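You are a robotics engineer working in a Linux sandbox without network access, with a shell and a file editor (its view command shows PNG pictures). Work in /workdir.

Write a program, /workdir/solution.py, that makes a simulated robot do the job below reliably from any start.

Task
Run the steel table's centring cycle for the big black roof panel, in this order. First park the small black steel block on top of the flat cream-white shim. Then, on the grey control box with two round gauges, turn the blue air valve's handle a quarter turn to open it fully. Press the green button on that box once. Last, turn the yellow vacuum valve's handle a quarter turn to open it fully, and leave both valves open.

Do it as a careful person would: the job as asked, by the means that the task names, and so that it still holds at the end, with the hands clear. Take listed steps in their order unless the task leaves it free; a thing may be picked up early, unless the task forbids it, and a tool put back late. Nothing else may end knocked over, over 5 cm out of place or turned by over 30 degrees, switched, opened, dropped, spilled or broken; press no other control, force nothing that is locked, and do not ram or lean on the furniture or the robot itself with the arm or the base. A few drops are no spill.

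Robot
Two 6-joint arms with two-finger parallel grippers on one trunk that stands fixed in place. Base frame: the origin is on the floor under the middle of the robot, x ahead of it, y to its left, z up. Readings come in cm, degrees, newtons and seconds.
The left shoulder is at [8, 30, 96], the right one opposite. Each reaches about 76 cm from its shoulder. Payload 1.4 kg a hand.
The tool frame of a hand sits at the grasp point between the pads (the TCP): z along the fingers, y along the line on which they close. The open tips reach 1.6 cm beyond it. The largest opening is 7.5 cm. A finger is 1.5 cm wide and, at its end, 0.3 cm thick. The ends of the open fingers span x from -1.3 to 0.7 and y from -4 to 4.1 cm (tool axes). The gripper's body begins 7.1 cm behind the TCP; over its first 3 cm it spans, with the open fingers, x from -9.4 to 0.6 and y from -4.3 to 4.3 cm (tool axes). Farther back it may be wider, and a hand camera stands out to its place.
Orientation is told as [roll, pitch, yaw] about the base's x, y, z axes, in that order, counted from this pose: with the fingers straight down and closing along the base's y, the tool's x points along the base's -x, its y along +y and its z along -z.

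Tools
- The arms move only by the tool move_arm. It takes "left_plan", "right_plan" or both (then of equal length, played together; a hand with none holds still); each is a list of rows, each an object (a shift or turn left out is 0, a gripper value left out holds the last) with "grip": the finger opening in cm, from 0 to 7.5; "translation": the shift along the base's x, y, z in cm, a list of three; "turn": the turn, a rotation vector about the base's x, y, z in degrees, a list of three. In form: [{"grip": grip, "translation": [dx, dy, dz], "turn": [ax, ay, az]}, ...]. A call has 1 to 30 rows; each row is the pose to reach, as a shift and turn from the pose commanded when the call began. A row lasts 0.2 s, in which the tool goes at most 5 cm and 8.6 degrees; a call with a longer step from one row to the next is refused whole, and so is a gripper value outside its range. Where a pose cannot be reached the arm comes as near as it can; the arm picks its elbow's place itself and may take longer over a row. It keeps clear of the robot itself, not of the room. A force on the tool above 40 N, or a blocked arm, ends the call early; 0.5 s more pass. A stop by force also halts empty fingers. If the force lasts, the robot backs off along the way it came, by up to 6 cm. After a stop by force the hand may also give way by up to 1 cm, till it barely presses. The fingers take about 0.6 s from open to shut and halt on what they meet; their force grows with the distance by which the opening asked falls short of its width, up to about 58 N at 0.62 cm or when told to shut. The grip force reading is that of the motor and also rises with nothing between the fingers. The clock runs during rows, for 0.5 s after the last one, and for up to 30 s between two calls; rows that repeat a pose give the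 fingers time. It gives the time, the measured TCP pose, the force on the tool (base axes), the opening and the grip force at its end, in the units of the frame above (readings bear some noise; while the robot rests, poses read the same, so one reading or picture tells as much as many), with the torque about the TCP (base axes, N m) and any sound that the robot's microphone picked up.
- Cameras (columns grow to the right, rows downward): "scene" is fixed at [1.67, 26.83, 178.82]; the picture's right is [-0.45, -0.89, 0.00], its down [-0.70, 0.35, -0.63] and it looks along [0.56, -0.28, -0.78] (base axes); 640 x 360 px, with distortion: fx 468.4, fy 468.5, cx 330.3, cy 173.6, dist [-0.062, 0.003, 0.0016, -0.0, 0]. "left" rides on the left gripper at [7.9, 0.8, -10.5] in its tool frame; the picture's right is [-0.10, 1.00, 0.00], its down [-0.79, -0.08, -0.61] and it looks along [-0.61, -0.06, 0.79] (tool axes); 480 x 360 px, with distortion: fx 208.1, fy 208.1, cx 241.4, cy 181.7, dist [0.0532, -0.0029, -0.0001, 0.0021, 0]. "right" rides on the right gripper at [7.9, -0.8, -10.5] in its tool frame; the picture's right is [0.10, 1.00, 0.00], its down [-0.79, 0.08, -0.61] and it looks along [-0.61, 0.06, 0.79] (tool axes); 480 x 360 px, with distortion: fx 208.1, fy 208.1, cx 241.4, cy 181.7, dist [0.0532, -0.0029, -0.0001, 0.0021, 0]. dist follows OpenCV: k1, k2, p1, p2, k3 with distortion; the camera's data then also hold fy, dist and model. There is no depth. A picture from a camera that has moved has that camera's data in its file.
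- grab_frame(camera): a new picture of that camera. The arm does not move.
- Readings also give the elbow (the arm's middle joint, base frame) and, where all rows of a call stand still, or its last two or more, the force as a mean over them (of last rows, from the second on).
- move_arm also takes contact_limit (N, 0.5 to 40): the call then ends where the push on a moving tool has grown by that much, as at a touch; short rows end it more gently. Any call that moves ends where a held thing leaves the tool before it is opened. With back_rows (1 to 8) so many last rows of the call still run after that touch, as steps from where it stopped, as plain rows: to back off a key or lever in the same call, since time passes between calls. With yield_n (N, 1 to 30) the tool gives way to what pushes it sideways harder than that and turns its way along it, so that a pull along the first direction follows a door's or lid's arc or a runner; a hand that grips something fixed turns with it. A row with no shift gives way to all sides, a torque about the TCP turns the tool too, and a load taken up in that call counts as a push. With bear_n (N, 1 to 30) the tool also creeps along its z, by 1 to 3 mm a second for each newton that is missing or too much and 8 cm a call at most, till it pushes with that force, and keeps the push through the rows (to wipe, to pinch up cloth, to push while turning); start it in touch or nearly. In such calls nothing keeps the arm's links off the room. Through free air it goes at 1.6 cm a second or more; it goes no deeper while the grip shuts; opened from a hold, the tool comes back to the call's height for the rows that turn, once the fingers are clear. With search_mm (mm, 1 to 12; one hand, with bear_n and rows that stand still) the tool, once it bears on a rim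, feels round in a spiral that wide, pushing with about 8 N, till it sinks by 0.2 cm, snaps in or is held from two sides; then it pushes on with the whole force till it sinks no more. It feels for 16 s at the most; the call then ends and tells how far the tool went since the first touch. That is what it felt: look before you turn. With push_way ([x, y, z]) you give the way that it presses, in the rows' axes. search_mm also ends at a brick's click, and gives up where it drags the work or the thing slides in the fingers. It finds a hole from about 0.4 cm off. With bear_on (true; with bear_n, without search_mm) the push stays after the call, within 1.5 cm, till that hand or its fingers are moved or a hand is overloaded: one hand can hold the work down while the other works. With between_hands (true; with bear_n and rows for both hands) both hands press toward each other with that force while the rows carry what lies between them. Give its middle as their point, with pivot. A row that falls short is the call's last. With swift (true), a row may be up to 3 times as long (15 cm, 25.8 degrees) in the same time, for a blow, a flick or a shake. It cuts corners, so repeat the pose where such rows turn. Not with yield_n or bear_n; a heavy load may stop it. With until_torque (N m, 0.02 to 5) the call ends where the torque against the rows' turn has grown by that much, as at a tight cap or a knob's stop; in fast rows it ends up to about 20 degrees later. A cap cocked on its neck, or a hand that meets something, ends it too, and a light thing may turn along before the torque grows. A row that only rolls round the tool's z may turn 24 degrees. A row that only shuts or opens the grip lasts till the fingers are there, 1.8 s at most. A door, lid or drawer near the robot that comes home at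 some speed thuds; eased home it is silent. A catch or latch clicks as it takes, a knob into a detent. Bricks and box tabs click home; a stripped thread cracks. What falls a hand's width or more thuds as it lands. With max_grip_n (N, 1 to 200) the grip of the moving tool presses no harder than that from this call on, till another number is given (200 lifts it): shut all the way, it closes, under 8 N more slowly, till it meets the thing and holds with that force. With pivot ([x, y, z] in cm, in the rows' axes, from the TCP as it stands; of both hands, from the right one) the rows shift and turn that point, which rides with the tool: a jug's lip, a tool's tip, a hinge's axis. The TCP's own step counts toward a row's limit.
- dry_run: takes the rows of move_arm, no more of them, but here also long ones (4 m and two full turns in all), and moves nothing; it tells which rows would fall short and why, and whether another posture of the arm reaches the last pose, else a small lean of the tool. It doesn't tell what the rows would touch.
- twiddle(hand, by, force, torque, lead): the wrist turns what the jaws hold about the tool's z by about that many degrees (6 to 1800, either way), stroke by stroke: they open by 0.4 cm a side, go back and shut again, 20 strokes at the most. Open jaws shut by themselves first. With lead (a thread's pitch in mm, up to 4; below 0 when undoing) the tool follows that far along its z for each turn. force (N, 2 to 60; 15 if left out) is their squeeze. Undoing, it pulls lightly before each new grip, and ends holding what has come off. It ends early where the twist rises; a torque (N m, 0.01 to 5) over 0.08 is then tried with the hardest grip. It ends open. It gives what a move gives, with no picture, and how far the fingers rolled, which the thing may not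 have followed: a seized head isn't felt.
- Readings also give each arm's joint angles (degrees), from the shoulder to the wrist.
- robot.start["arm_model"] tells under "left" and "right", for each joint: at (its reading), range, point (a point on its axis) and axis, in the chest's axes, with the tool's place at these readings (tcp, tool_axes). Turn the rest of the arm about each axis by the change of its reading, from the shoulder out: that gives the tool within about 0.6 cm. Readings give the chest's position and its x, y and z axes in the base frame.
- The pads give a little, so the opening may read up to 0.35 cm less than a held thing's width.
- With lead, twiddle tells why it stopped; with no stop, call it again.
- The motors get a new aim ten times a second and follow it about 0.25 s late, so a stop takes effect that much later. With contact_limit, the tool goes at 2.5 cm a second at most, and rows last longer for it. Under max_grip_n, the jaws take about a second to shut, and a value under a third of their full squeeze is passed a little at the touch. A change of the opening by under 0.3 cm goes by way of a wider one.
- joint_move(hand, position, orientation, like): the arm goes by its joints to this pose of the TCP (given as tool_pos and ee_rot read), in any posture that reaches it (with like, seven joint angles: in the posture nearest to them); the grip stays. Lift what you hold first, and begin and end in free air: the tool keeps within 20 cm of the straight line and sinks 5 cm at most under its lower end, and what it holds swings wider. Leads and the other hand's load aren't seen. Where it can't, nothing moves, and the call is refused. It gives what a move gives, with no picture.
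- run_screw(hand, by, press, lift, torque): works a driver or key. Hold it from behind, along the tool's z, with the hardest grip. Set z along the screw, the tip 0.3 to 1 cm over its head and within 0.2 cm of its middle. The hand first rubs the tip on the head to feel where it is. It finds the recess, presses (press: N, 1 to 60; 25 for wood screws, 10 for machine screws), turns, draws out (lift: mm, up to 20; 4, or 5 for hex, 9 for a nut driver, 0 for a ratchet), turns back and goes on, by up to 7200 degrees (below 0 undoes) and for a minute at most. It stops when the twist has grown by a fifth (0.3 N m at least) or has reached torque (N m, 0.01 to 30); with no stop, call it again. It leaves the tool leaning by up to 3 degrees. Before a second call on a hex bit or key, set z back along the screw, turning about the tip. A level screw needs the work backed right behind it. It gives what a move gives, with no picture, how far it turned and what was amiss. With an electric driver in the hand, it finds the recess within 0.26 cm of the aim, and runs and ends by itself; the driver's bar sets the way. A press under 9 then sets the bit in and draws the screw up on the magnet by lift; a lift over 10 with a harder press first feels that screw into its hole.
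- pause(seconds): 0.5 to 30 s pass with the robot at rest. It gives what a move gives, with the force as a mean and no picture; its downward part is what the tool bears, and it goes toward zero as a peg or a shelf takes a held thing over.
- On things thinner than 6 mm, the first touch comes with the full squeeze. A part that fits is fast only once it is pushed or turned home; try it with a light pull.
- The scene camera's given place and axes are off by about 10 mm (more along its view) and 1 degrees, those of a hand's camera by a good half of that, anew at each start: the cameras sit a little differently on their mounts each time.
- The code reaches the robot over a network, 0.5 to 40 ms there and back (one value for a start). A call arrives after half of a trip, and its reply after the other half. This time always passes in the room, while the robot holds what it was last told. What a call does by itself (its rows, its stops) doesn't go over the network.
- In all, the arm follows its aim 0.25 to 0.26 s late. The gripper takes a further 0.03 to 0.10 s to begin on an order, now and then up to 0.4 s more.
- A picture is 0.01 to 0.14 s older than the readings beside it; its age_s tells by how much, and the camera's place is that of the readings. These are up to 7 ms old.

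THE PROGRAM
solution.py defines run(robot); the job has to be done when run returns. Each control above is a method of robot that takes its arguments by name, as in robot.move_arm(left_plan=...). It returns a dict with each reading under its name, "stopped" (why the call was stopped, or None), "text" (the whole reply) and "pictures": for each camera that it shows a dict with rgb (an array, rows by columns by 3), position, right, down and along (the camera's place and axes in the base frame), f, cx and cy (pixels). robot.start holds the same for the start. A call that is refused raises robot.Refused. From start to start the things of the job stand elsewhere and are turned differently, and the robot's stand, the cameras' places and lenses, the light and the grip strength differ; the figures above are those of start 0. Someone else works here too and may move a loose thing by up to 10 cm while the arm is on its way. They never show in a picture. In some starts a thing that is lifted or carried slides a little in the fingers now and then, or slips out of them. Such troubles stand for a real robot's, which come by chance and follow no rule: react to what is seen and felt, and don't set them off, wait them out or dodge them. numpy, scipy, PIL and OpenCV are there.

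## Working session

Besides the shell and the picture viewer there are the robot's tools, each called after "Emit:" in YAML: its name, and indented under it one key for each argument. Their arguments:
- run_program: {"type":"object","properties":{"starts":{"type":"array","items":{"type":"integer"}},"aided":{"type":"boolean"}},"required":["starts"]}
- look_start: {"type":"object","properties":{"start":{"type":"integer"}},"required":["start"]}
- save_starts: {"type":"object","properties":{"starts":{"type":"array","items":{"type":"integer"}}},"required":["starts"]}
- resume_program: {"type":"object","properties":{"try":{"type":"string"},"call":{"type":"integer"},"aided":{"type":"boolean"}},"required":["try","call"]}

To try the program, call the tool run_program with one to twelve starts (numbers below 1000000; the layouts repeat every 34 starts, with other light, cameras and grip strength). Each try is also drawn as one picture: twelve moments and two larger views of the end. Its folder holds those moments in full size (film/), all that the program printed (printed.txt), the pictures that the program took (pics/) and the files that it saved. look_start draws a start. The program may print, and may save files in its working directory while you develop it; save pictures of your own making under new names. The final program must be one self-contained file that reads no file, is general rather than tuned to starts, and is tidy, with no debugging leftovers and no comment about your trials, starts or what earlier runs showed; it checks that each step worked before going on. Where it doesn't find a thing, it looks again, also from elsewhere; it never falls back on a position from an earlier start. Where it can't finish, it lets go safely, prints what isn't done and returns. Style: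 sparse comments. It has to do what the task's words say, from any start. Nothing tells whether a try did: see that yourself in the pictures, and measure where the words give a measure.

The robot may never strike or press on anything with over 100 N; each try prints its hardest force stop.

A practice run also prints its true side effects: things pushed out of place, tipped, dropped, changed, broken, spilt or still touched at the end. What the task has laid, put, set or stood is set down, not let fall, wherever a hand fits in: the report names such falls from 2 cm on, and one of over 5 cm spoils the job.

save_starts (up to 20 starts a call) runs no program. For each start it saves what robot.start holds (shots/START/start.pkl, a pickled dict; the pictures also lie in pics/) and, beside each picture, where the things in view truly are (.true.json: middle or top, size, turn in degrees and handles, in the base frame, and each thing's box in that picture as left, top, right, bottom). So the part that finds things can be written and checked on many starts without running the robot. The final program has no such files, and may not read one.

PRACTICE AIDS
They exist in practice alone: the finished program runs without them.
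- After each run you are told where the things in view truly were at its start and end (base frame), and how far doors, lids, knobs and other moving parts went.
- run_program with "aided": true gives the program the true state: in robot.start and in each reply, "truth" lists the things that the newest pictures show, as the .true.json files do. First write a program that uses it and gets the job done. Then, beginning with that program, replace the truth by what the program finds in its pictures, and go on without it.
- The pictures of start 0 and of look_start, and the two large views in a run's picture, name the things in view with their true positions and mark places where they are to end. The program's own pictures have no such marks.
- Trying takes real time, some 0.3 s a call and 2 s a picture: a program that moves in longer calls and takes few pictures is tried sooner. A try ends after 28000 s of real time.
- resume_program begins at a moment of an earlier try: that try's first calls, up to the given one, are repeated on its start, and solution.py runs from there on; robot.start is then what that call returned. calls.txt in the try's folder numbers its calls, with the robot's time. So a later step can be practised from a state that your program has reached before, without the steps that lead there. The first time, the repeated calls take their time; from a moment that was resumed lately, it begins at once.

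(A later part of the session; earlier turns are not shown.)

Emit:
run_program:
  starts: [110,113,114,116,117,118,119,120]
  aided: true

```text
start 110: the program ran to its end; ended at 185 s after 98 calls; force stops 0; side effects: none; picture: runs/014_start110/film.png
truly, at the start (base frame, cm): setting block middle [54.8, 2.6, 91.2], turned -96.0 degrees; nylon shim middle [55.8, 10.0, 90.4], turned 66.0 degrees; air valve middle [63.6, 28.5, 98.7], turned to 0.0 degrees (shut 0.0, open 90.0); green centre button middle [54.5, 30.0, 96.9], slid to -0.0 (shut 0.0, open 0.4); vacuum valve middle [63.6, 19.0, 98.7], turned to 0.0 degrees (shut 0.0, open 90.0); red release button middle [54.5, 25.0, 96.9], slid to -0.0 (shut 0.0, open 0.4); white feed button middle [54.5, 20.0, 96.9], slid to -0.0 (shut 0.0, open 0.4); gauge needle middle [72.4, 29.6, 98.0], turned to 0.0 degrees (shut 0.0, open 270.0); gauge needle middle [72.4, 18.6, 98.0], turned to 0.0 degrees (shut 0.0, open 270.0); brass air union middle [74.5, -3.0, 90.9], turned 0.0 degrees
truly, at the end (base frame, cm): setting block middle [55.9, 10.5, 92.0], turned -126.0 degrees; nylon shim middle [55.8, 10.0, 90.4], turned 66.0 degrees; air valve middle [65.5, 26.6, 98.7], turned to 90.0 degrees (shut 0.0, open 90.0); green centre button middle [54.5, 30.0, 96.9], slid to -0.0 (shut 0.0, open 0.4); vacuum valve middle [65.5, 17.1, 98.7], turned to 90.0 degrees (shut 0.0, open 90.0); red release button middle [54.5, 25.0, 96.9], slid to -0.0 (shut 0.0, open 0.4); white feed button middle [54.5, 20.0, 96.9], slid to -0.0 (shut 0.0, open 0.4); gauge needle middle [72.7, 28.2, 98.0], turned to 247.5 degrees (shut 0.0, open 270.0); gauge needle middle [73.6, 17.4, 98.0], turned to 180.0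 degrees (shut 0.0, open 270.0)
truly, parts that move: air valve turns from 0 (shut) to 90 (open) degrees: 0 at the start, 0 to 90 on the way, 90 at the end; green centre button slides from 0 (shut) to 4 (open) mm: -0 at the start, -0 to 4 on the way, -0 at the end; vacuum valve turns from 0 (shut) to 90 (open) degrees: 0 at the start, 0 to 90 on the way, 90 at the end; red release button slides from 0 (shut) to 4 (open) mm: -0 at the start, -0 to -0 on the way, -0 at the end; white feed button slides from 0 (shut) to 4 (open) mm: -0 at the start, -0 to -0 on the way, -0 at the end; gauge needle turns from 0 (shut) to 270 (open) degrees: 0 at the start, 0 to 247.5 on the way, 247.5 at the end; gauge needle turns from 0 (shut) to 270 (open) degrees: 0 at the start, 0 to 180 on the way, 180 at the end; centring pusher slides from 0 (shut) to 45 (open) mm: 0 at the start, 0 to 0 on the way, 0 at the end
Done: the block is on the shim, the green button was pressed and both valves are open.

start 113: the program ran to its end; ended at 162 s after 90 calls; force stops 0; side effects: none; picture: runs/014_start113/film.png
truly, at the start (base frame, cm): setting block middle [61.6, -3.7, 91.2], turned 95.0 degrees; nylon shim middle [53.3, -6.8, 90.4], turned -38.0 degrees; air valve middle [58.6, 23.5, 98.7], turned to 0.0 degrees (shut 0.0, open 90.0); green centre button middle [49.5, 25.0, 96.9], slid to -0.0 (shut 0.0, open 0.4); vacuum valve middle [58.6, 14.0, 98.7], turned to 0.0 degrees (shut 0.0, open 90.0); red release button middle [49.5, 20.0, 96.9], slid to -0.0 (shut 0.0, open 0.4); white feed button middle [49.5, 15.0, 96.9], slid to -0.0 (shut 0.0, open 0.4); brass air union middle [62.0, -12.0, 90.9], turned 0.0 degrees; gauge needle middle [67.4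, 24.6, 98.0], turned to 0.0 degrees (shut 0.0, open 270.0); centring pusher middle [79.7, -32.3, 94.3], slid to 0.0 (shut 0.0, open 4.5); gauge needle middle [67.4, 13.6, 98.0], turned to 0.0 degrees (shut 0.0, open 270.0)
truly, at the end (base frame, cm): setting block middle [53.3, -7.2, 92.0], turned 145.0 degrees; nylon shim middle [53.5, -6.7, 90.4], turned -39.0 degrees; air valve middle [60.5, 21.6, 98.7], turned to 90.0 degrees (shut 0.0, open 90.0); green centre button middle [49.5, 25.0, 96.9], slid to -0.0 (shut 0.0, open 0.4); vacuum valve middle [60.5, 12.1, 98.7], turned to 90.0 degrees (shut 0.0, open 90.0); red release button middle [49.5, 20.0, 96.9], slid to -0.0 (shut 0.0, open 0.4); white feed button middle [49.5, 15.0, 96.9], slid to -0.0 (shut 0.0, open 0.4); gauge needle middle [67.7, 23.2, 98.0], turned to 247.5 degrees (shut 0.0, open 270.0); brass air union middle [62.0, -12.0, 90.9], turned 0.0 degrees; gauge needle middle [68.6, 12.4, 98.0], turned to 180.0 degrees (shut 0.0, open 270.0)
truly, parts that move: air valve turns from 0 (shut) to 90 (open) degrees: 0 at the start, 0 to 90 on the way, 90 at the end; green centre button slides from 0 (shut) to 4 (open) mm: -0 at the start, -0 to 4 on the way, -0 at the end; vacuum valve turns from 0 (shut) to 90 (open) degrees: 0 at the start, 0 to 90 on the way, 90 at the end; red release button slides from 0 (shut) to 4 (open) mm: -0 at the start, -0 to -0 on the way, -0 at the end; white feed button slides from 0 (shut) to 4 (open) mm: -0 at the start, -0 to -0 on the way, -0 at the end; gauge needle turns from 0 (shut) to 270 (open) degrees: 0 at the start, 0 to 247.5 on the way, 247.5 at the end; centring pusher slides from 0 (shut) to 45 (open) mm: 0 at the start, 0 to 0 on the way, 0 at the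 end; gauge needle turns from 0 (shut) to 270 (open) degrees: 0 at the start, 0 to 180 on the way, 180 at the end
Done: the block is on the shim, the green button was pressed and both valves are open.

start 114: the program ran to its end; ended at 174 s after 96 calls; force stops 0; side effects: none; picture: runs/014_start114/film.png
truly, at the start (base frame, cm): setting block middle [50.7, -15.6, 91.2], turned 161.0 degrees; nylon shim middle [55.9, 0.8, 90.4], turned -102.0 degrees; air valve middle [58.6, 23.5, 98.7], turned to 0.0 degrees (shut 0.0, open 90.0); green centre button middle [49.5, 25.0, 96.9], slid to -0.0 (shut 0.0, open 0.4); vacuum valve middle [58.6, 14.0, 98.7], turned to 0.0 degrees (shut 0.0, open 90.0); red release button middle [49.5, 20.0, 96.9], slid to -0.0 (shut 0.0, open 0.4); white feed button middle [49.5, 15.0, 96.9], slid to -0.0 (shut 0.0, open 0.4); brass air union middle [62.0, -11.2, 90.9], turned 0.0 degrees; centring pusher middle [79.7, -32.3, 94.3], slid to 0.0 (shut 0.0, open 4.5); gauge needle middle [67.4, 13.6, 98.0], turned to 0.0 degrees (shut 0.0, open 270.0)
truly, at the end (base frame, cm): setting block middle [55.8, 0.9, 92.0], turned -120.0 degrees; nylon shim middle [56.0, 0.9, 90.4], turned -102.0 degrees; air valve middle [60.5, 21.6, 98.7], turned to 90.0 degrees (shut 0.0, open 90.0); green centre button middle [49.5, 25.0, 96.9], slid to -0.0 (shut 0.0, open 0.4); vacuum valve middle [60.5, 12.1, 98.7], turned to 90.0 degrees (shut 0.0, open 90.0); red release button middle [49.5, 20.0, 96.9], slid to -0.0 (shut 0.0, open 0.4); white feed button middle [49.5, 15.0, 96.9], slid to -0.0 (shut 0.0, open 0.4); gauge needle middle [67.7, 23.2, 98.0], turned to 247.5 degrees (shut 0.0, open 270.0);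 brass air union middle [62.0, -11.2, 90.9], turned 0.0 degrees; gauge needle middle [68.6, 12.4, 98.0], turned to 180.0 degrees (shut 0.0, open 270.0)
truly, parts that move: air valve turns from 0 (shut) to 90 (open) degrees: 0 at the start, 0 to 90 on the way, 90 at the end; green centre button slides from 0 (shut) to 4 (open) mm: -0 at the start, -0 to 4 on the way, -0 at the end; vacuum valve turns from 0 (shut) to 90 (open) degrees: 0 at the start, 0 to 90 on the way, 90 at the end; red release button slides from 0 (shut) to 4 (open) mm: -0 at the start, -0 to -0 on the way, -0 at the end; white feed button slides from 0 (shut) to 4 (open) mm: -0 at the start, -0 to -0 on the way, -0 at the end; centring pusher slides from 0 (shut) to 45 (open) mm: 0 at the start, 0 to 0 on the way, 0 at the end; gauge needle turns from 0 (shut) to 270 (open) degrees: 0 at the start, 0 to 0 on the way, 0 at the end; gauge needle turns from 0 (shut) to 270 (open) degrees: 0 at the start, 0 to 247.5 on the way, 247.5 at the end
Done: the block is on the shim, the green button was pressed and both valves are open.

start 116: the program ran to its end; ended at 171 s after 95 calls; force stops 0; side effects: none; picture: runs/014_start116/film.png
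truly, at the start (base frame, cm): setting block middle [59.8, -6.8, 91.2], turned 150.0 degrees; nylon shim middle [52.1, -13.3, 90.4], turned 149.0 degrees; air valve middle [58.6, 23.5, 98.7], turned to 0.0 degrees (shut 0.0, open 90.0); green centre button middle [49.5, 25.0, 96.9], slid to -0.0 (shut 0.0, open 0.4); vacuum valve middle [58.6, 14.0, 98.7], turned to 0.0 degrees (shut 0.0, open 90.0); red release button middle [49.5, 20.0, 96.9], slid to -0.0 (shut 0.0, open 0.4); white feed button middle [49.5, 15.0, 96.9], slid to -0.0 (shut 0.0, open 0.4); brass air union middle [62.0, -12.5, 90.9], turned 0.0 degrees; centring pusher middle [79.7, -32.3, 94.3], slid to 0.0 (shut 0.0, open 4.5)
truly, at the end (base frame, cm): setting block middle [52.2, -13.4, 92.0], turned 143.0 degrees; nylon shim middle [52.2, -13.3, 90.4], turned 149.0 degrees; air valve middle [60.5, 21.6, 98.7], turned to 90.0 degrees (shut 0.0, open 90.0); green centre button middle [49.5, 25.0, 96.9], slid to -0.0 (shut 0.0, open 0.4); vacuum valve middle [60.5, 12.1, 98.7], turned to 90.0 degrees (shut 0.0, open 90.0); red release button middle [49.5, 20.0, 96.9], slid to -0.0 (shut 0.0, open 0.4); white feed button middle [49.5, 15.0, 96.9], slid to -0.0 (shut 0.0, open 0.4); gauge needle middle [67.7, 23.2, 98.0], turned to 247.5 degrees (shut 0.0, open 270.0); brass air union middle [62.0, -12.5, 90.9], turned 0.0 degrees
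truly, parts that move: air valve turns from 0 (shut) to 90 (open) degrees: 0 at the start, 0 to 90 on the way, 90 at the end; green centre button slides from 0 (shut) to 4 (open) mm: -0 at the start, -0 to 4 on the way, -0 at the end; vacuum valve turns from 0 (shut) to 90 (open) degrees: 0 at the start, 0 to 90 on the way, 90 at the end; red release button slides from 0 (shut) to 4 (open) mm: -0 at the start, -0 to -0 on the way, -0 at the end; white feed button slides from 0 (shut) to 4 (open) mm: -0 at the start, -0 to -0 on the way, -0 at the end; centring pusher slides from 0 (shut) to 45 (open) mm: 0 at the start, 0 to 0 on the way, 0 at the end; gauge needle turns from 0 (shut) to 270 (open) degrees: 0 at the start, 0 to 247.5 on the way, 247.5 at the end
Done: the block is on the shim, the green button was pressed and both valves are open.

start 117: the program ran to its end; ended at 168 s after 92 calls; force stops 0; side effects: none; picture: runs/014_start117/film.png
truly, at the start (base frame, cm): setting block middle [55.5, -14.3, 91.2], turned 98.0 degrees; nylon shim middle [50.2, -6.8, 90.4], turned 135.0 degrees; air valve middle [58.6, 23.5, 98.7], turned to 0.0 degrees (shut 0.0, open 90.0); green centre button middle [49.5, 25.0, 96.9], slid to -0.0 (shut 0.0, open 0.4); vacuum valve middle [58.6, 14.0, 98.7], turned to 0.0 degrees (shut 0.0, open 90.0); red release button middle [49.5, 20.0, 96.9], slid to -0.0 (shut 0.0, open 0.4); brass air union middle [62.0, -18.9, 90.9], turned 0.0 degrees; white feed button middle [49.5, 15.0, 96.9], slid to -0.0 (shut 0.0, open 0.4); centring pusher middle [79.7, -32.3, 94.3], slid to 0.0 (shut 0.0, open 4.5)
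truly, at the end (base frame, cm): setting block middle [50.2, -6.9, 92.0], turned 136.0 degrees; nylon shim middle [50.3, -6.7, 90.4], turned 136.0 degrees; air valve middle [60.5, 21.6, 98.7], turned to 90.0 degrees (shut 0.0, open 90.0); green centre button middle [49.5, 25.0, 96.9], slid to -0.0 (shut 0.0, open 0.4); vacuum valve middle [60.5, 12.1, 98.7], turned to 90.0 degrees (shut 0.0, open 90.0); red release button middle [49.5, 20.0, 96.9], slid to -0.0 (shut 0.0, open 0.4); white feed button middle [49.5, 15.0, 96.9], slid to -0.0 (shut 0.0, open 0.4); brass air union middle [62.0, -18.9, 90.9], turned 0.0 degrees; gauge needle middle [67.7, 23.2, 98.0], turned to 247.5 degrees (shut 0.0, open 270.0)
truly, parts that move: air valve turns from 0 (shut) to 90 (open) degrees: 0 at the start, 0 to 90 on the way, 90 at the end; green centre button slides from 0 (shut) to 4 (open) mm: -0 at the start, -0 to 4 on the way, -0 at the end; vacuum valve turns from 0 (shut) to 90 (open) degrees: 0 at the start, 0 to 90 on the way, 90 at the end; red release button slides from 0 (shut) to 4 (open) mm: -0 at the start, -0 to -0 on the way, -0 at the end; white feed button slides from 0 (shut) to 4 (open) mm: -0 at the start, -0 to -0 on the way, -0 at the end; centring pusher slides from 0 (shut) to 45 (open) mm: 0 at the start, 0 to 0 on the way, 0 at the end; gauge needle turns from 0 (shut) to 270 (open) degrees: 0 at the start, 0 to 247.5 on the way, 247.5 at the end
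Done: the block is on the shim, the green button was pressed and both valves are open.

start 118: the program ran to its end; ended at 180 s after 93 calls; force stops 0; side effects: none; picture: runs/014_start118/film.png
truly, at the start (base frame, cm): setting block middle [48.2, -14.6, 91.2], turned 29.0 degrees; nylon shim middle [59.9, -5.2, 90.4], turned 122.0 degrees; air valve middle [58.6, 23.5, 98.7], turned to 0.0 degrees (shut 0.0, open 90.0); green centre button middle [49.5, 25.0, 96.9], slid to -0.0 (shut 0.0, open 0.4); vacuum valve middle [58.6, 14.0, 98.7], turned to 0.0 degrees (shut 0.0, open 90.0); red release button middle [49.5, 20.0, 96.9], slid to -0.0 (shut 0.0, open 0.4); white feed button middle [49.5, 15.0, 96.9], slid to -0.0 (shut 0.0, open 0.4); brass air union middle [62.0, -12.6, 90.9], turned 0.0 degrees; centring pusher middle [79.7, -32.3, 94.3], slid to 0.0 (shut 0.0, open 4.5); gauge needle middle [67.4, 13.6, 98.0], turned to 0.0 degrees (shut 0.0, open 270.0)
truly, at the end (base frame, cm): setting block middle [59.9, -5.1, 92.0], turned -7.0 degrees; nylon shim middle [60.0, -5.2, 90.4], turned 122.0 degrees; air valve middle [60.5, 21.6, 98.7], turned to 90.0 degrees (shut 0.0, open 90.0); green centre button middle [49.5, 25.0, 96.9], slid to -0.0 (shut 0.0, open 0.4); vacuum valve middle [60.5, 12.1, 98.7], turned to 90.0 degrees (shut 0.0, open 90.0); red release button middle [49.5, 20.0, 96.9], slid to -0.0 (shut 0.0, open 0.4); white feed button middle [49.5, 15.0, 96.9], slid to -0.0 (shut 0.0, open 0.4); gauge needle middle [67.7, 23.2, 98.0], turned to 247.5 degrees (shut 0.0, open 270.0); brass air union middle [62.0, -12.6, 90.9], turned 0.0 degrees; gauge needle middle [68.6, 12.4, 98.0], turned to 180.0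 degrees (shut 0.0, open 270.0)
truly, parts that move: air valve turns from 0 (shut) to 90 (open) degrees: 0 at the start, 0 to 90 on the way, 90 at the end; green centre button slides from 0 (shut) to 4 (open) mm: -0 at the start, -0 to 4 on the way, -0 at the end; vacuum valve turns from 0 (shut) to 90 (open) degrees: 0 at the start, 0 to 90 on the way, 90 at the end; red release button slides from 0 (shut) to 4 (open) mm: -0 at the start, -0 to -0 on the way, -0 at the end; white feed button slides from 0 (shut) to 4 (open) mm: -0 at the start, -0 to -0 on the way, -0 at the end; centring pusher slides from 0 (shut) to 45 (open) mm: 0 at the start, 0 to 0 on the way, 0 at the end; gauge needle turns from 0 (shut) to 270 (open) degrees: 0 at the start, 0 to 0 on the way, 0 at the end; gauge needle turns from 0 (shut) to 270 (open) degrees: 0 at the start, 0 to 247.5 on the way, 247.5 at the end
Done: the block is on the shim, the green button was pressed and both valves are open.

start 119: the program ran to its end; ended at 173 s after 96 calls; force stops 0; side effects: none; picture: runs/014_start119/film.png
truly, at the start (base frame, cm): setting block middle [56.5, -11.5, 91.2], turned -92.0 degrees; nylon shim middle [56.5, 7.4, 90.4], turned 95.0 degrees; air valve middle [63.6, 28.5, 98.7], turned to 0.0 degrees (shut 0.0, open 90.0); green centre button middle [54.5, 30.0, 96.9], slid to -0.0 (shut 0.0, open 0.4); vacuum valve middle [63.6, 19.0, 98.7], turned to 0.0 degrees (shut 0.0, open 90.0); red release button middle [54.5, 25.0, 96.9], slid to -0.0 (shut 0.0, open 0.4); white feed button middle [54.5, 20.0, 96.9], slid to -0.0 (shut 0.0, open 0.4); gauge needle middle [72.4, 29.6, 98.0], turned to 0.0 degrees (shut 0.0, open 270.0); brass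 air union middle [67.0, 0.5, 90.9], turned 0.0 degrees
truly, at the end (base frame, cm): setting block middle [57.1, 7.7, 92.0], turned -68.0 degrees; nylon shim middle [56.5, 7.4, 90.4], turned 95.0 degrees; air valve middle [65.5, 26.6, 98.7], turned to 90.0 degrees (shut 0.0, open 90.0); green centre button middle [54.5, 30.0, 96.9], slid to -0.0 (shut 0.0, open 0.4); vacuum valve middle [65.5, 17.1, 98.7], turned to 90.0 degrees (shut 0.0, open 90.0); red release button middle [54.5, 25.0, 96.9], slid to -0.0 (shut 0.0, open 0.4); white feed button middle [54.5, 20.0, 96.9], slid to -0.0 (shut 0.0, open 0.4); gauge needle middle [72.7, 28.2, 98.0], turned to 247.5 degrees (shut 0.0, open 270.0)
truly, parts that move: air valve turns from 0 (shut) to 90 (open) degrees: 0 at the start, 0 to 90 on the way, 90 at the end; green centre button slides from 0 (shut) to 4 (open) mm: -0 at the start, -0 to 4 on the way, -0 at the end; vacuum valve turns from 0 (shut) to 90 (open) degrees: 0 at the start, 0 to 90 on the way, 90 at the end; red release button slides from 0 (shut) to 4 (open) mm: -0 at the start, -0 to -0 on the way, -0 at the end; white feed button slides from 0 (shut) to 4 (open) mm: -0 at the start, -0 to -0 on the way, -0 at the end; gauge needle turns from 0 (shut) to 270 (open) degrees: 0 at the start, 0 to 247.5 on the way, 247.5 at the end; centring pusher slides from 0 (shut) to 45 (open) mm: 0 at the start, 0 to 0 on the way, 0 at the end; gauge needle turns from 0 (shut) to 270 (open) degrees: 0 at the start, 0 to 180 on the way, 180 at the end
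Done: the block is on the shim, the green button was pressed and both valves are open.

start 120: the program ran to its end; ended at 162 s after 90 calls; force stops 0; side effects: none; picture: runs/014_start120/film.png
truly, at the start (base frame, cm): setting block middle [55.4, -20.4, 91.2], turned -145.0 degrees; nylon shim middle [48.5, -5.4, 90.4], turned -154.0 degrees; air valve middle [58.6, 23.5, 98.7], turned to 0.0 degrees (shut 0.0, open 90.0); green centre button middle [49.5, 25.0, 96.9], slid to -0.0 (shut 0.0, open 0.4); vacuum valve middle [58.6, 14.0, 98.7], turned to 0.0 degrees (shut 0.0, open 90.0); red release button middle [49.5, 20.0, 96.9], slid to -0.0 (shut 0.0, open 0.4); brass air union middle [62.0, -22.6, 90.9], turned 0.0 degrees; white feed button middle [49.5, 15.0, 96.9], slid to -0.0 (shut 0.0, open 0.4); centring pusher middle [79.7, -32.3, 94.3], slid to 0.0 (shut 0.0, open 4.5)
truly, at the end (base frame, cm): setting block middle [48.7, -5.3, 92.0], turned -154.0 degrees; nylon shim middle [48.6, -5.4, 90.4], turned -154.0 degrees; air valve middle [60.5, 21.6, 98.7], turned to 90.0 degrees (shut 0.0, open 90.0); green centre button middle [49.5, 25.0, 96.9], slid to -0.0 (shut 0.0, open 0.4); vacuum valve middle [60.5, 12.1, 98.7], turned to 90.0 degrees (shut 0.0, open 90.0); red release button middle [49.5, 20.0, 96.9], slid to -0.0 (shut 0.0, open 0.4); white feed button middle [49.5, 15.0, 96.9], slid to -0.0 (shut 0.0, open 0.4); brass air union middle [62.0, -22.6, 90.9], turned 0.0 degrees; gauge needle middle [67.7, 23.2, 98.0], turned to 247.5 degrees (shut 0.0, open 270.0)
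truly, parts that move: air valve turns from 0 (shut) to 90 (open) degrees: 0 at the start, 0 to 90 on the way, 90 at the end; green centre button slides from 0 (shut) to 4 (open) mm: -0 at the start, -0 to 4 on the way, -0 at the end; vacuum valve turns from 0 (shut) to 90 (open) degrees: 0 at the start, 0 to 90 on the way, 90 at the end; red release button slides from 0 (shut) to 4 (open) mm: -0 at the start, -0 to -0 on the way, -0 at the end; white feed button slides from 0 (shut) to 4 (open) mm: -0 at the start, -0 to -0 on the way, -0 at the end; centring pusher slides from 0 (shut) to 45 (open) mm: 0 at the start, 0 to 0 on the way, 0 at the end; gauge needle turns from 0 (shut) to 270 (open) degrees: 0 at the start, 0 to 247.5 on the way, 247.5 at the end
Done: the block is on the shim, the green button was pressed and both valves are open.
```

```bash
cd /workdir; python3 dev/sum.py 014
```

```text
014_110 miss(0.5,0.1) z92.0 yaw-12 lift3.2 tilt4 r0/47 inspT(0.8,0.2) B[.75 .72 .73 .74] S[.65 .47] push[T, T] F18 ang90/90 click#68
014_113 miss(0.2,-0.5) z92.0 yaw4 lift3.3 tilt3 r90/44 inspT(-0.0,0.0) B[.64 .65 .51 .79 .69] S[.61 .28] push[T, T] F17 ang90/90 click#61
014_114 miss(0.0,-0.2) z92.0 yaw-18 lift4.3 tilt4 r0/44 inspT(0.1,0.1) B[.79 .75 .73 .60] S[.70 .52] push[T, T] F16 ang90/90 click#66
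014_116 miss(-0.1,0.1) z92.0 yaw-6 lift4.5 tilt2 r90/44 inspT(-0.1,0.0) B[.72 .69 .66 .83] S[.68 .48] push[T, T] F19 ang90/90 click#65
014_117 miss(-0.1,0.2) z92.0 yaw0 lift3.2 tilt7 r90/30 inspT(0.0,0.1) B[.74 .71 .64 .75] S[.69 .40] push[T, T] F18 ang90/90 click#61
014_118 miss(0.1,0.0) z92.0 yaw51 lift4.7 tilt4 r0/44 inspT(0.1,-0.2) B[.72 .72 .70 .70] S[.59 .51] push[T, T] F16 ang90/90 click#63
014_119 miss(0.2,-0.6) z92.0 yaw17 lift4.8 tilt5 r90/47 inspT(0.3,-0.7) B[.68 .64 .53 .77] S[.71 .58] push[T, T] F20 ang90/90 click#67
014_120 miss(-0.1,-0.0) z92.0 yaw0 lift3.3 tilt2 r0/30 r0/30 inspT(0.2,0.0) B[.71 .73 .62 .62] S[.72 .38] push[T, T] F14 ang90/90 click#60
```

Emit:
run_program:
  starts: [121,122,123,124,125,126]

```text
start 121: the program ran to its end; ended at 171 s after 95 calls; force stops 0; side effects: none; picture: runs/015_start121/film.png
truly, at the start (base frame, cm): setting block middle [48.0, -33.5, 91.2], turned -32.0 degrees; nylon shim middle [51.4, -6.5, 90.4], turned 140.0 degrees; air valve middle [58.6, 23.5, 98.7], turned to 0.0 degrees (shut 0.0, open 90.0); green centre button middle [49.5, 25.0, 96.9], slid to -0.0 (shut 0.0, open 0.4); vacuum valve middle [58.6, 14.0, 98.7], turned to 0.0 degrees (shut 0.0, open 90.0); red release button middle [49.5, 20.0, 96.9], slid to -0.0 (shut 0.0, open 0.4); white feed button middle [49.5, 15.0, 96.9], slid to -0.0 (shut 0.0, open 0.4); brass air union middle [62.0, -26.8, 90.9], turned 0.0 degrees; gauge needle middle [67.4, 24.6, 98.0], turned to 0.0 degrees (shut 0.0, open 270.0); gauge needle middle [67.4, 13.6, 98.0], turned to 0.0 degrees (shut 0.0, open 270.0)
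truly, at the end (base frame, cm): setting block middle [51.3, -6.6, 92.0], turned -4.0 degrees; nylon shim middle [51.5, -6.5, 90.4], turned 140.0 degrees; air valve middle [60.5, 21.6, 98.7], turned to 90.0 degrees (shut 0.0, open 90.0); green centre button middle [49.5, 25.0, 96.9], slid to -0.0 (shut 0.0, open 0.4); vacuum valve middle [60.5, 12.1, 98.7], turned to 90.0 degrees (shut 0.0, open 90.0); red release button middle [49.5, 20.0, 96.9], slid to -0.0 (shut 0.0, open 0.4); white feed button middle [49.5, 15.0, 96.9], slid to -0.0 (shut 0.0, open 0.4); brass air union middle [62.0, -26.8, 90.9], turned 0.0 degrees; gauge needle middle [67.7, 23.2, 98.0], turned to 247.5 degrees (shut 0.0, open 270.0); gauge needle middle [68.6, 12.4, 98.0], turned to 180.0 degrees (shut 0.0, open 270.0)
truly, parts that move: air valve turns from 0 (shut) to 90 (open) degrees: 0 at the start, 0 to 90 on the way, 90 at the end; green centre button slides from 0 (shut) to 4 (open) mm: -0 at the start, -0 to 4 on the way, -0 at the end; vacuum valve turns from 0 (shut) to 90 (open) degrees: 0 at the start, 0 to 90 on the way, 90 at the end; red release button slides from 0 (shut) to 4 (open) mm: -0 at the start, -0 to -0 on the way, -0 at the end; white feed button slides from 0 (shut) to 4 (open) mm: -0 at the start, -0 to -0 on the way, -0 at the end; gauge needle turns from 0 (shut) to 270 (open) degrees: 0 at the start, 0 to 247.5 on the way, 247.5 at the end; gauge needle turns from 0 (shut) to 270 (open) degrees: 0 at the start, 0 to 180 on the way, 180 at the end; centring pusher slides from 0 (shut) to 45 (open) mm: 0 at the start, 0 to 0 on the way, 0 at the end
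Done: the block is on the shim, the green button was pressed and both valves are open.

start 122: the program ran to its end; ended at 159 s after 90 calls; force stops 0; side effects: none; picture: runs/015_start122/film.png
truly, at the start (base frame, cm): setting block middle [57.1, -19.5, 91.2], turned -66.0 degrees; nylon shim middle [49.4, -15.2, 90.4], turned 177.0 degrees; air valve middle [58.6, 23.5, 98.7], turned to 0.0 degrees (shut 0.0, open 90.0); green centre button middle [49.5, 25.0, 96.9], slid to -0.0 (shut 0.0, open 0.4); vacuum valve middle [58.6, 14.0, 98.7], turned to 0.0 degrees (shut 0.0, open 90.0); red release button middle [49.5, 20.0, 96.9], slid to -0.0 (shut 0.0, open 0.4); white feed button middle [49.5, 15.0, 96.9], slid to -0.0 (shut 0.0, open 0.4); brass air union middle [62.0, -13.7, 90.9], turned 0.0 degrees; gauge needle middle [67.4, 24.6, 98.0], turned to 0.0 degrees (shut 0.0, open 270.0); centring pusher middle [79.7, -32.3, 94.3], slid to 0.0 (shut 0.0, open 4.5); gauge needle middle [67.4, 13.6, 98.0], turned to 0.0 degrees (shut 0.0, open 270.0)
truly, at the end (base frame, cm): setting block middle [49.0, -15.3, 92.0], turned -39.0 degrees; nylon shim middle [49.4, -15.2, 90.4], turned 177.0 degrees; air valve middle [60.5, 21.6, 98.7], turned to 90.0 degrees (shut 0.0, open 90.0); green centre button middle [49.5, 25.0, 96.9], slid to -0.0 (shut 0.0, open 0.4); vacuum valve middle [60.5, 12.1, 98.7], turned to 90.0 degrees (shut 0.0, open 90.0); red release button middle [49.5, 20.0, 96.9], slid to -0.0 (shut 0.0, open 0.4); white feed button middle [49.5, 15.0, 96.9], slid to -0.0 (shut 0.0, open 0.4); gauge needle middle [67.7, 23.2, 98.0], turned to 247.5 degrees (shut 0.0, open 270.0); brass air union middle [62.0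, -13.7, 90.9], turned 0.0 degrees; gauge needle middle [68.6, 12.4, 98.0], turned to 180.0 degrees (shut 0.0, open 270.0)
truly, parts that move: air valve turns from 0 (shut) to 90 (open) degrees: 0 at the start, 0 to 90 on the way, 90 at the end; green centre button slides from 0 (shut) to 4 (open) mm: -0 at the start, -0 to 4 on the way, -0 at the end; vacuum valve turns from 0 (shut) to 90 (open) degrees: 0 at the start, 0 to 90 on the way, 90 at the end; red release button slides from 0 (shut) to 4 (open) mm: -0 at the start, -0 to -0 on the way, -0 at the end; white feed button slides from 0 (shut) to 4 (open) mm: -0 at the start, -0 to -0 on the way, -0 at the end; gauge needle turns from 0 (shut) to 270 (open) degrees: 0 at the start, 0 to 247.5 on the way, 247.5 at the end; centring pusher slides from 0 (shut) to 45 (open) mm: 0 at the start, 0 to 0 on the way, 0 at the end; gauge needle turns from 0 (shut) to 270 (open) degrees: 0 at the start, 0 to 180 on the way, 180 at the end
Done: the block is on the shim, the green button was pressed and both valves are open.

start 123: the program ran to its end; ended at 188 s after 103 calls; force stops 0; side effects: none; picture: runs/015_start123/film.png
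truly, at the start (base frame, cm): setting block middle [61.4, -7.2, 91.2], turned -78.0 degrees; nylon shim middle [56.4, 2.6, 90.4], turned -142.0 degrees; air valve middle [58.6, 23.5, 98.7], turned to 0.0 degrees (shut 0.0, open 90.0); green centre button middle [49.5, 25.0, 96.9], slid to -0.0 (shut 0.0, open 0.4); vacuum valve middle [58.6, 14.0, 98.7], turned to 0.0 degrees (shut 0.0, open 90.0); red release button middle [49.5, 20.0, 96.9], slid to -0.0 (shut 0.0, open 0.4); white feed button middle [49.5, 15.0, 96.9], slid to -0.0 (shut 0.0, open 0.4); brass air union middle [62.0, -14.0, 90.9], turned 0.0 degrees; centring pusher middle [79.7, -32.3, 94.3], slid to 0.0 (shut 0.0, open 4.5)
truly, at the end (base frame, cm): setting block middle [56.6, 2.9, 92.0], turned -72.0 degrees; nylon shim middle [56.5, 2.6, 90.4], turned -142.0 degrees; air valve middle [60.5, 21.6, 98.7], turned to 90.0 degrees (shut 0.0, open 90.0); green centre button middle [49.5, 25.0, 96.9], slid to -0.0 (shut 0.0, open 0.4); vacuum valve middle [60.5, 12.1, 98.7], turned to 90.0 degrees (shut 0.0, open 90.0); red release button middle [49.5, 20.0, 96.9], slid to -0.0 (shut 0.0, open 0.4); white feed button middle [49.5, 15.0, 96.9], slid to -0.0 (shut 0.0, open 0.4); brass air union middle [62.0, -14.0, 90.9], turned 0.0 degrees; gauge needle middle [67.7, 23.2, 98.0], turned to 247.5 degrees (shut 0.0, open 270.0)
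truly, parts that move: air valve turns from 0 (shut) to 90 (open) degrees: 0 at the start, 0 to 90 on the way, 90 at the end; green centre button slides from 0 (shut) to 4 (open) mm: -0 at the start, -0 to 4 on the way, -0 at the end; vacuum valve turns from 0 (shut) to 90 (open) degrees: 0 at the start, 0 to 90 on the way, 90 at the end; red release button slides from 0 (shut) to 4 (open) mm: -0 at the start, -0 to -0 on the way, -0 at the end; white feed button slides from 0 (shut) to 4 (open) mm: -0 at the start, -0 to -0 on the way, -0 at the end; centring pusher slides from 0 (shut) to 45 (open) mm: 0 at the start, 0 to 0 on the way, 0 at the end; gauge needle turns from 0 (shut) to 270 (open) degrees: 0 at the start, 0 to 247.5 on the way, 247.5 at the end; gauge needle turns from 0 (shut) to 270 (open) degrees: 0 at the start, 0 to 180 on the way, 180 at the end
Done: the block is on the shim, the green button was pressed and both valves are open.

start 124: the program ran to its end; ended at 175 s after 91 calls; force stops 0; side effects: none; picture: runs/015_start124/film.png
truly, at the start (base frame, cm): setting block middle [53.1, 0.4, 91.2], turned 22.0 degrees; nylon shim middle [63.6, 1.7, 90.4], turned 134.0 degrees; air valve middle [58.6, 33.5, 98.7], turned to 0.0 degrees (shut 0.0, open 90.0); green centre button middle [49.5, 35.0, 96.9], slid to -0.0 (shut 0.0, open 0.4); vacuum valve middle [58.6, 24.0, 98.7], turned to 0.0 degrees (shut 0.0, open 90.0); red release button middle [49.5, 30.0, 96.9], slid to -0.0 (shut 0.0, open 0.4); white feed button middle [49.5, 25.0, 96.9], slid to -0.0 (shut 0.0, open 0.4); brass air union middle [62.0, -14.8, 90.9], turned 0.0 degrees; centring pusher middle [79.7, -22.3, 94.3], slid to 0.0 (shut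 0.0, open 4.5)
truly, at the end (base frame, cm): setting block middle [64.1, 1.8, 92.0], turned -36.0 degrees; nylon shim middle [63.7, 1.7, 90.4], turned 134.0 degrees; air valve middle [60.5, 31.6, 98.7], turned to 90.0 degrees (shut 0.0, open 90.0); green centre button middle [49.5, 35.0, 96.9], slid to -0.0 (shut 0.0, open 0.4); vacuum valve middle [60.5, 22.1, 98.7], turned to 90.0 degrees (shut 0.0, open 90.0); red release button middle [49.5, 30.0, 96.9], slid to -0.0 (shut 0.0, open 0.4); white feed button middle [49.5, 25.0, 96.9], slid to -0.0 (shut 0.0, open 0.4); gauge needle middle [67.7, 33.2, 98.0], turned to 247.5 degrees (shut 0.0, open 270.0); brass air union middle [62.0, -14.8, 90.9], turned 0.0 degrees
truly, parts that move: air valve turns from 0 (shut) to 90 (open) degrees: 0 at the start, 0 to 90 on the way, 90 at the end; green centre button slides from 0 (shut) to 4 (open) mm: -0 at the start, -0 to 4 on the way, -0 at the end; vacuum valve turns from 0 (shut) to 90 (open) degrees: 0 at the start, 0 to 90 on the way, 90 at the end; red release button slides from 0 (shut) to 4 (open) mm: -0 at the start, -0 to -0 on the way, -0 at the end; white feed button slides from 0 (shut) to 4 (open) mm: -0 at the start, -0 to -0 on the way, -0 at the end; centring pusher slides from 0 (shut) to 45 (open) mm: 0 at the start, 0 to 0 on the way, 0 at the end; gauge needle turns from 0 (shut) to 270 (open) degrees: 0 at the start, 0 to 247.5 on the way, 247.5 at the end
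Done: the block is on the shim, the green button was pressed and both valves are open.

start 125: the program ran to its end; ended at 170 s after 95 calls; force stops 0; side effects: none; picture: runs/015_start125/film.png
truly, at the start (base frame, cm): setting block middle [56.8, -20.8, 91.2], turned 96.0 degrees; nylon shim middle [57.0, 5.9, 90.4], turned -46.0 degrees; air valve middle [63.6, 28.5, 98.7], turned to 0.0 degrees (shut 0.0, open 90.0); green centre button middle [54.5, 30.0, 96.9], slid to -0.0 (shut 0.0, open 0.4); vacuum valve middle [63.6, 19.0, 98.7], turned to 0.0 degrees (shut 0.0, open 90.0); red release button middle [54.5, 25.0, 96.9], slid to -0.0 (shut 0.0, open 0.4); white feed button middle [54.5, 20.0, 96.9], slid to -0.0 (shut 0.0, open 0.4); gauge needle middle [72.4, 29.6, 98.0], turned to 0.0 degrees (shut 0.0, open 270.0); brass air union middle [67.0, -8.8, 90.9], turned 0.0 degrees; gauge needle middle [72.4, 18.6, 98.0], turned to 0.0 degrees (shut 0.0, open 270.0)
truly, at the end (base frame, cm): setting block middle [57.0, 5.9, 92.0], turned 134.0 degrees; nylon shim middle [57.2, 6.0, 90.4], turned -46.0 degrees; air valve middle [65.5, 26.6, 98.7], turned to 90.0 degrees (shut 0.0, open 90.0); green centre button middle [54.5, 30.0, 96.9], slid to -0.0 (shut 0.0, open 0.4); vacuum valve middle [65.5, 17.1, 98.7], turned to 90.0 degrees (shut 0.0, open 90.0); red release button middle [54.5, 25.0, 96.9], slid to -0.0 (shut 0.0, open 0.4); white feed button middle [54.5, 20.0, 96.9], slid to -0.0 (shut 0.0, open 0.4); gauge needle middle [72.7, 28.2, 98.0], turned to 247.5 degrees (shut 0.0, open 270.0); brass air union middle [67.0, -8.8, 90.9], turned 0.0 degrees; gauge needle middle [73.6, 17.4, 98.0], turned to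 180.0 degrees (shut 0.0, open 270.0)
truly, parts that move: air valve turns from 0 (shut) to 90 (open) degrees: 0 at the start, 0 to 90 on the way, 90 at the end; green centre button slides from 0 (shut) to 4 (open) mm: -0 at the start, -0 to 4 on the way, -0 at the end; vacuum valve turns from 0 (shut) to 90 (open) degrees: 0 at the start, 0 to 90 on the way, 90 at the end; red release button slides from 0 (shut) to 4 (open) mm: -0 at the start, -0 to -0 on the way, -0 at the end; white feed button slides from 0 (shut) to 4 (open) mm: -0 at the start, -0 to -0 on the way, -0 at the end; gauge needle turns from 0 (shut) to 270 (open) degrees: 0 at the start, 0 to 247.5 on the way, 247.5 at the end; gauge needle turns from 0 (shut) to 270 (open) degrees: 0 at the start, 0 to 180 on the way, 180 at the end; centring pusher slides from 0 (shut) to 45 (open) mm: 0 at the start, 0 to 0 on the way, 0 at the end
Done: the block is on the shim, the green button was pressed and both valves are open.

start 126: the program ran to its end; ended at 163 s after 90 calls; force stops 0; side effects: none; picture: runs/015_start126/film.png
truly, at the start (base frame, cm): setting block middle [50.1, -18.0, 91.2], turned 36.0 degrees; nylon shim middle [59.2, 2.1, 90.4], turned -120.0 degrees; air valve middle [58.6, 23.5, 98.7], turned to 0.0 degrees (shut 0.0, open 90.0); green centre button middle [49.5, 25.0, 96.9], slid to -0.0 (shut 0.0, open 0.4); vacuum valve middle [58.6, 14.0, 98.7], turned to 0.0 degrees (shut 0.0, open 90.0); red release button middle [49.5, 20.0, 96.9], slid to -0.0 (shut 0.0, open 0.4); white feed button middle [49.5, 15.0, 96.9], slid to -0.0 (shut 0.0, open 0.4); brass air union middle [58.1, -8.0, 90.9], turned 0.0 degrees; centring pusher middle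 [79.7, -32.3, 94.3], slid to 0.0 (shut 0.0, open 4.5)
truly, at the end (base frame, cm): setting block middle [59.6, 2.5, 92.0], turned 43.0 degrees; nylon shim middle [59.3, 2.1, 90.4], turned -120.0 degrees; air valve middle [60.5, 21.6, 98.7], turned to 90.0 degrees (shut 0.0, open 90.0); green centre button middle [49.5, 25.0, 96.9], slid to -0.0 (shut 0.0, open 0.4); vacuum valve middle [60.5, 12.1, 98.7], turned to 90.0 degrees (shut 0.0, open 90.0); red release button middle [49.5, 20.0, 96.9], slid to -0.0 (shut 0.0, open 0.4); white feed button middle [49.5, 15.0, 96.9], slid to -0.0 (shut 0.0, open 0.4); brass air union middle [58.1, -8.0, 90.9], turned 0.0 degrees; gauge needle middle [67.7, 23.2, 98.0], turned to 247.5 degrees (shut 0.0, open 270.0)
truly, parts that move: air valve turns from 0 (shut) to 90 (open) degrees: 0 at the start, 0 to 90 on the way, 90 at the end; green centre button slides from 0 (shut) to 4 (open) mm: -0 at the start, -0 to 4 on the way, -0 at the end; vacuum valve turns from 0 (shut) to 90 (open) degrees: 0 at the start, 0 to 90 on the way, 90 at the end; red release button slides from 0 (shut) to 4 (open) mm: -0 at the start, -0 to -0 on the way, -0 at the end; white feed button slides from 0 (shut) to 4 (open) mm: -0 at the start, -0 to -0 on the way, -0 at the end; centring pusher slides from 0 (shut) to 45 (open) mm: 0 at the start, 0 to 0 on the way, 0 at the end; gauge needle turns from 0 (shut) to 270 (open) degrees: 0 at the start, 0 to 247.5 on the way, 247.5 at the end; gauge needle turns from 0 (shut) to 270 (open) degrees: 0 at the start, 0 to 247.5 on the way, 247.5 at the end
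Done: the block is on the shim, the green button was pressed and both valves are open.
```

```bash
cd /workdir; python3 dev/sum.py 015
```

```text
015_121 r0/30 inspT(-0.0,0.2) B[.73 .69 .67 .72] S[.82 .56] push[T, T] F15 ang click#64
015_122 r90/30 r90/30 inspT(-0.4,-0.1) B[.69 .63 .53 .76] S[.75 .44] push[T, T] F16 ang click#60
015_123 r90/44 inspT(0.4,0.0) B[.69 .68 .73 .72] S[.71 .43] push[T, T] F17 ang click#72
015_124 l0/47 inspT(-0.3,-0.3) B[.79 .71 .55 .69] S[.73 .50] push[T, T] F18 ang click#60
015_125 r90/47 inspT(0.2,-0.3) B[.75 .73 .58 .75] S[.60 .34] push[T, T] F20 ang click#67
015_126 r0/47 r0/47 inspT(0.6,-0.1) B[.74 .73 .65 .71] S[.66 .48] push[T, T] F19 ang click#61
```

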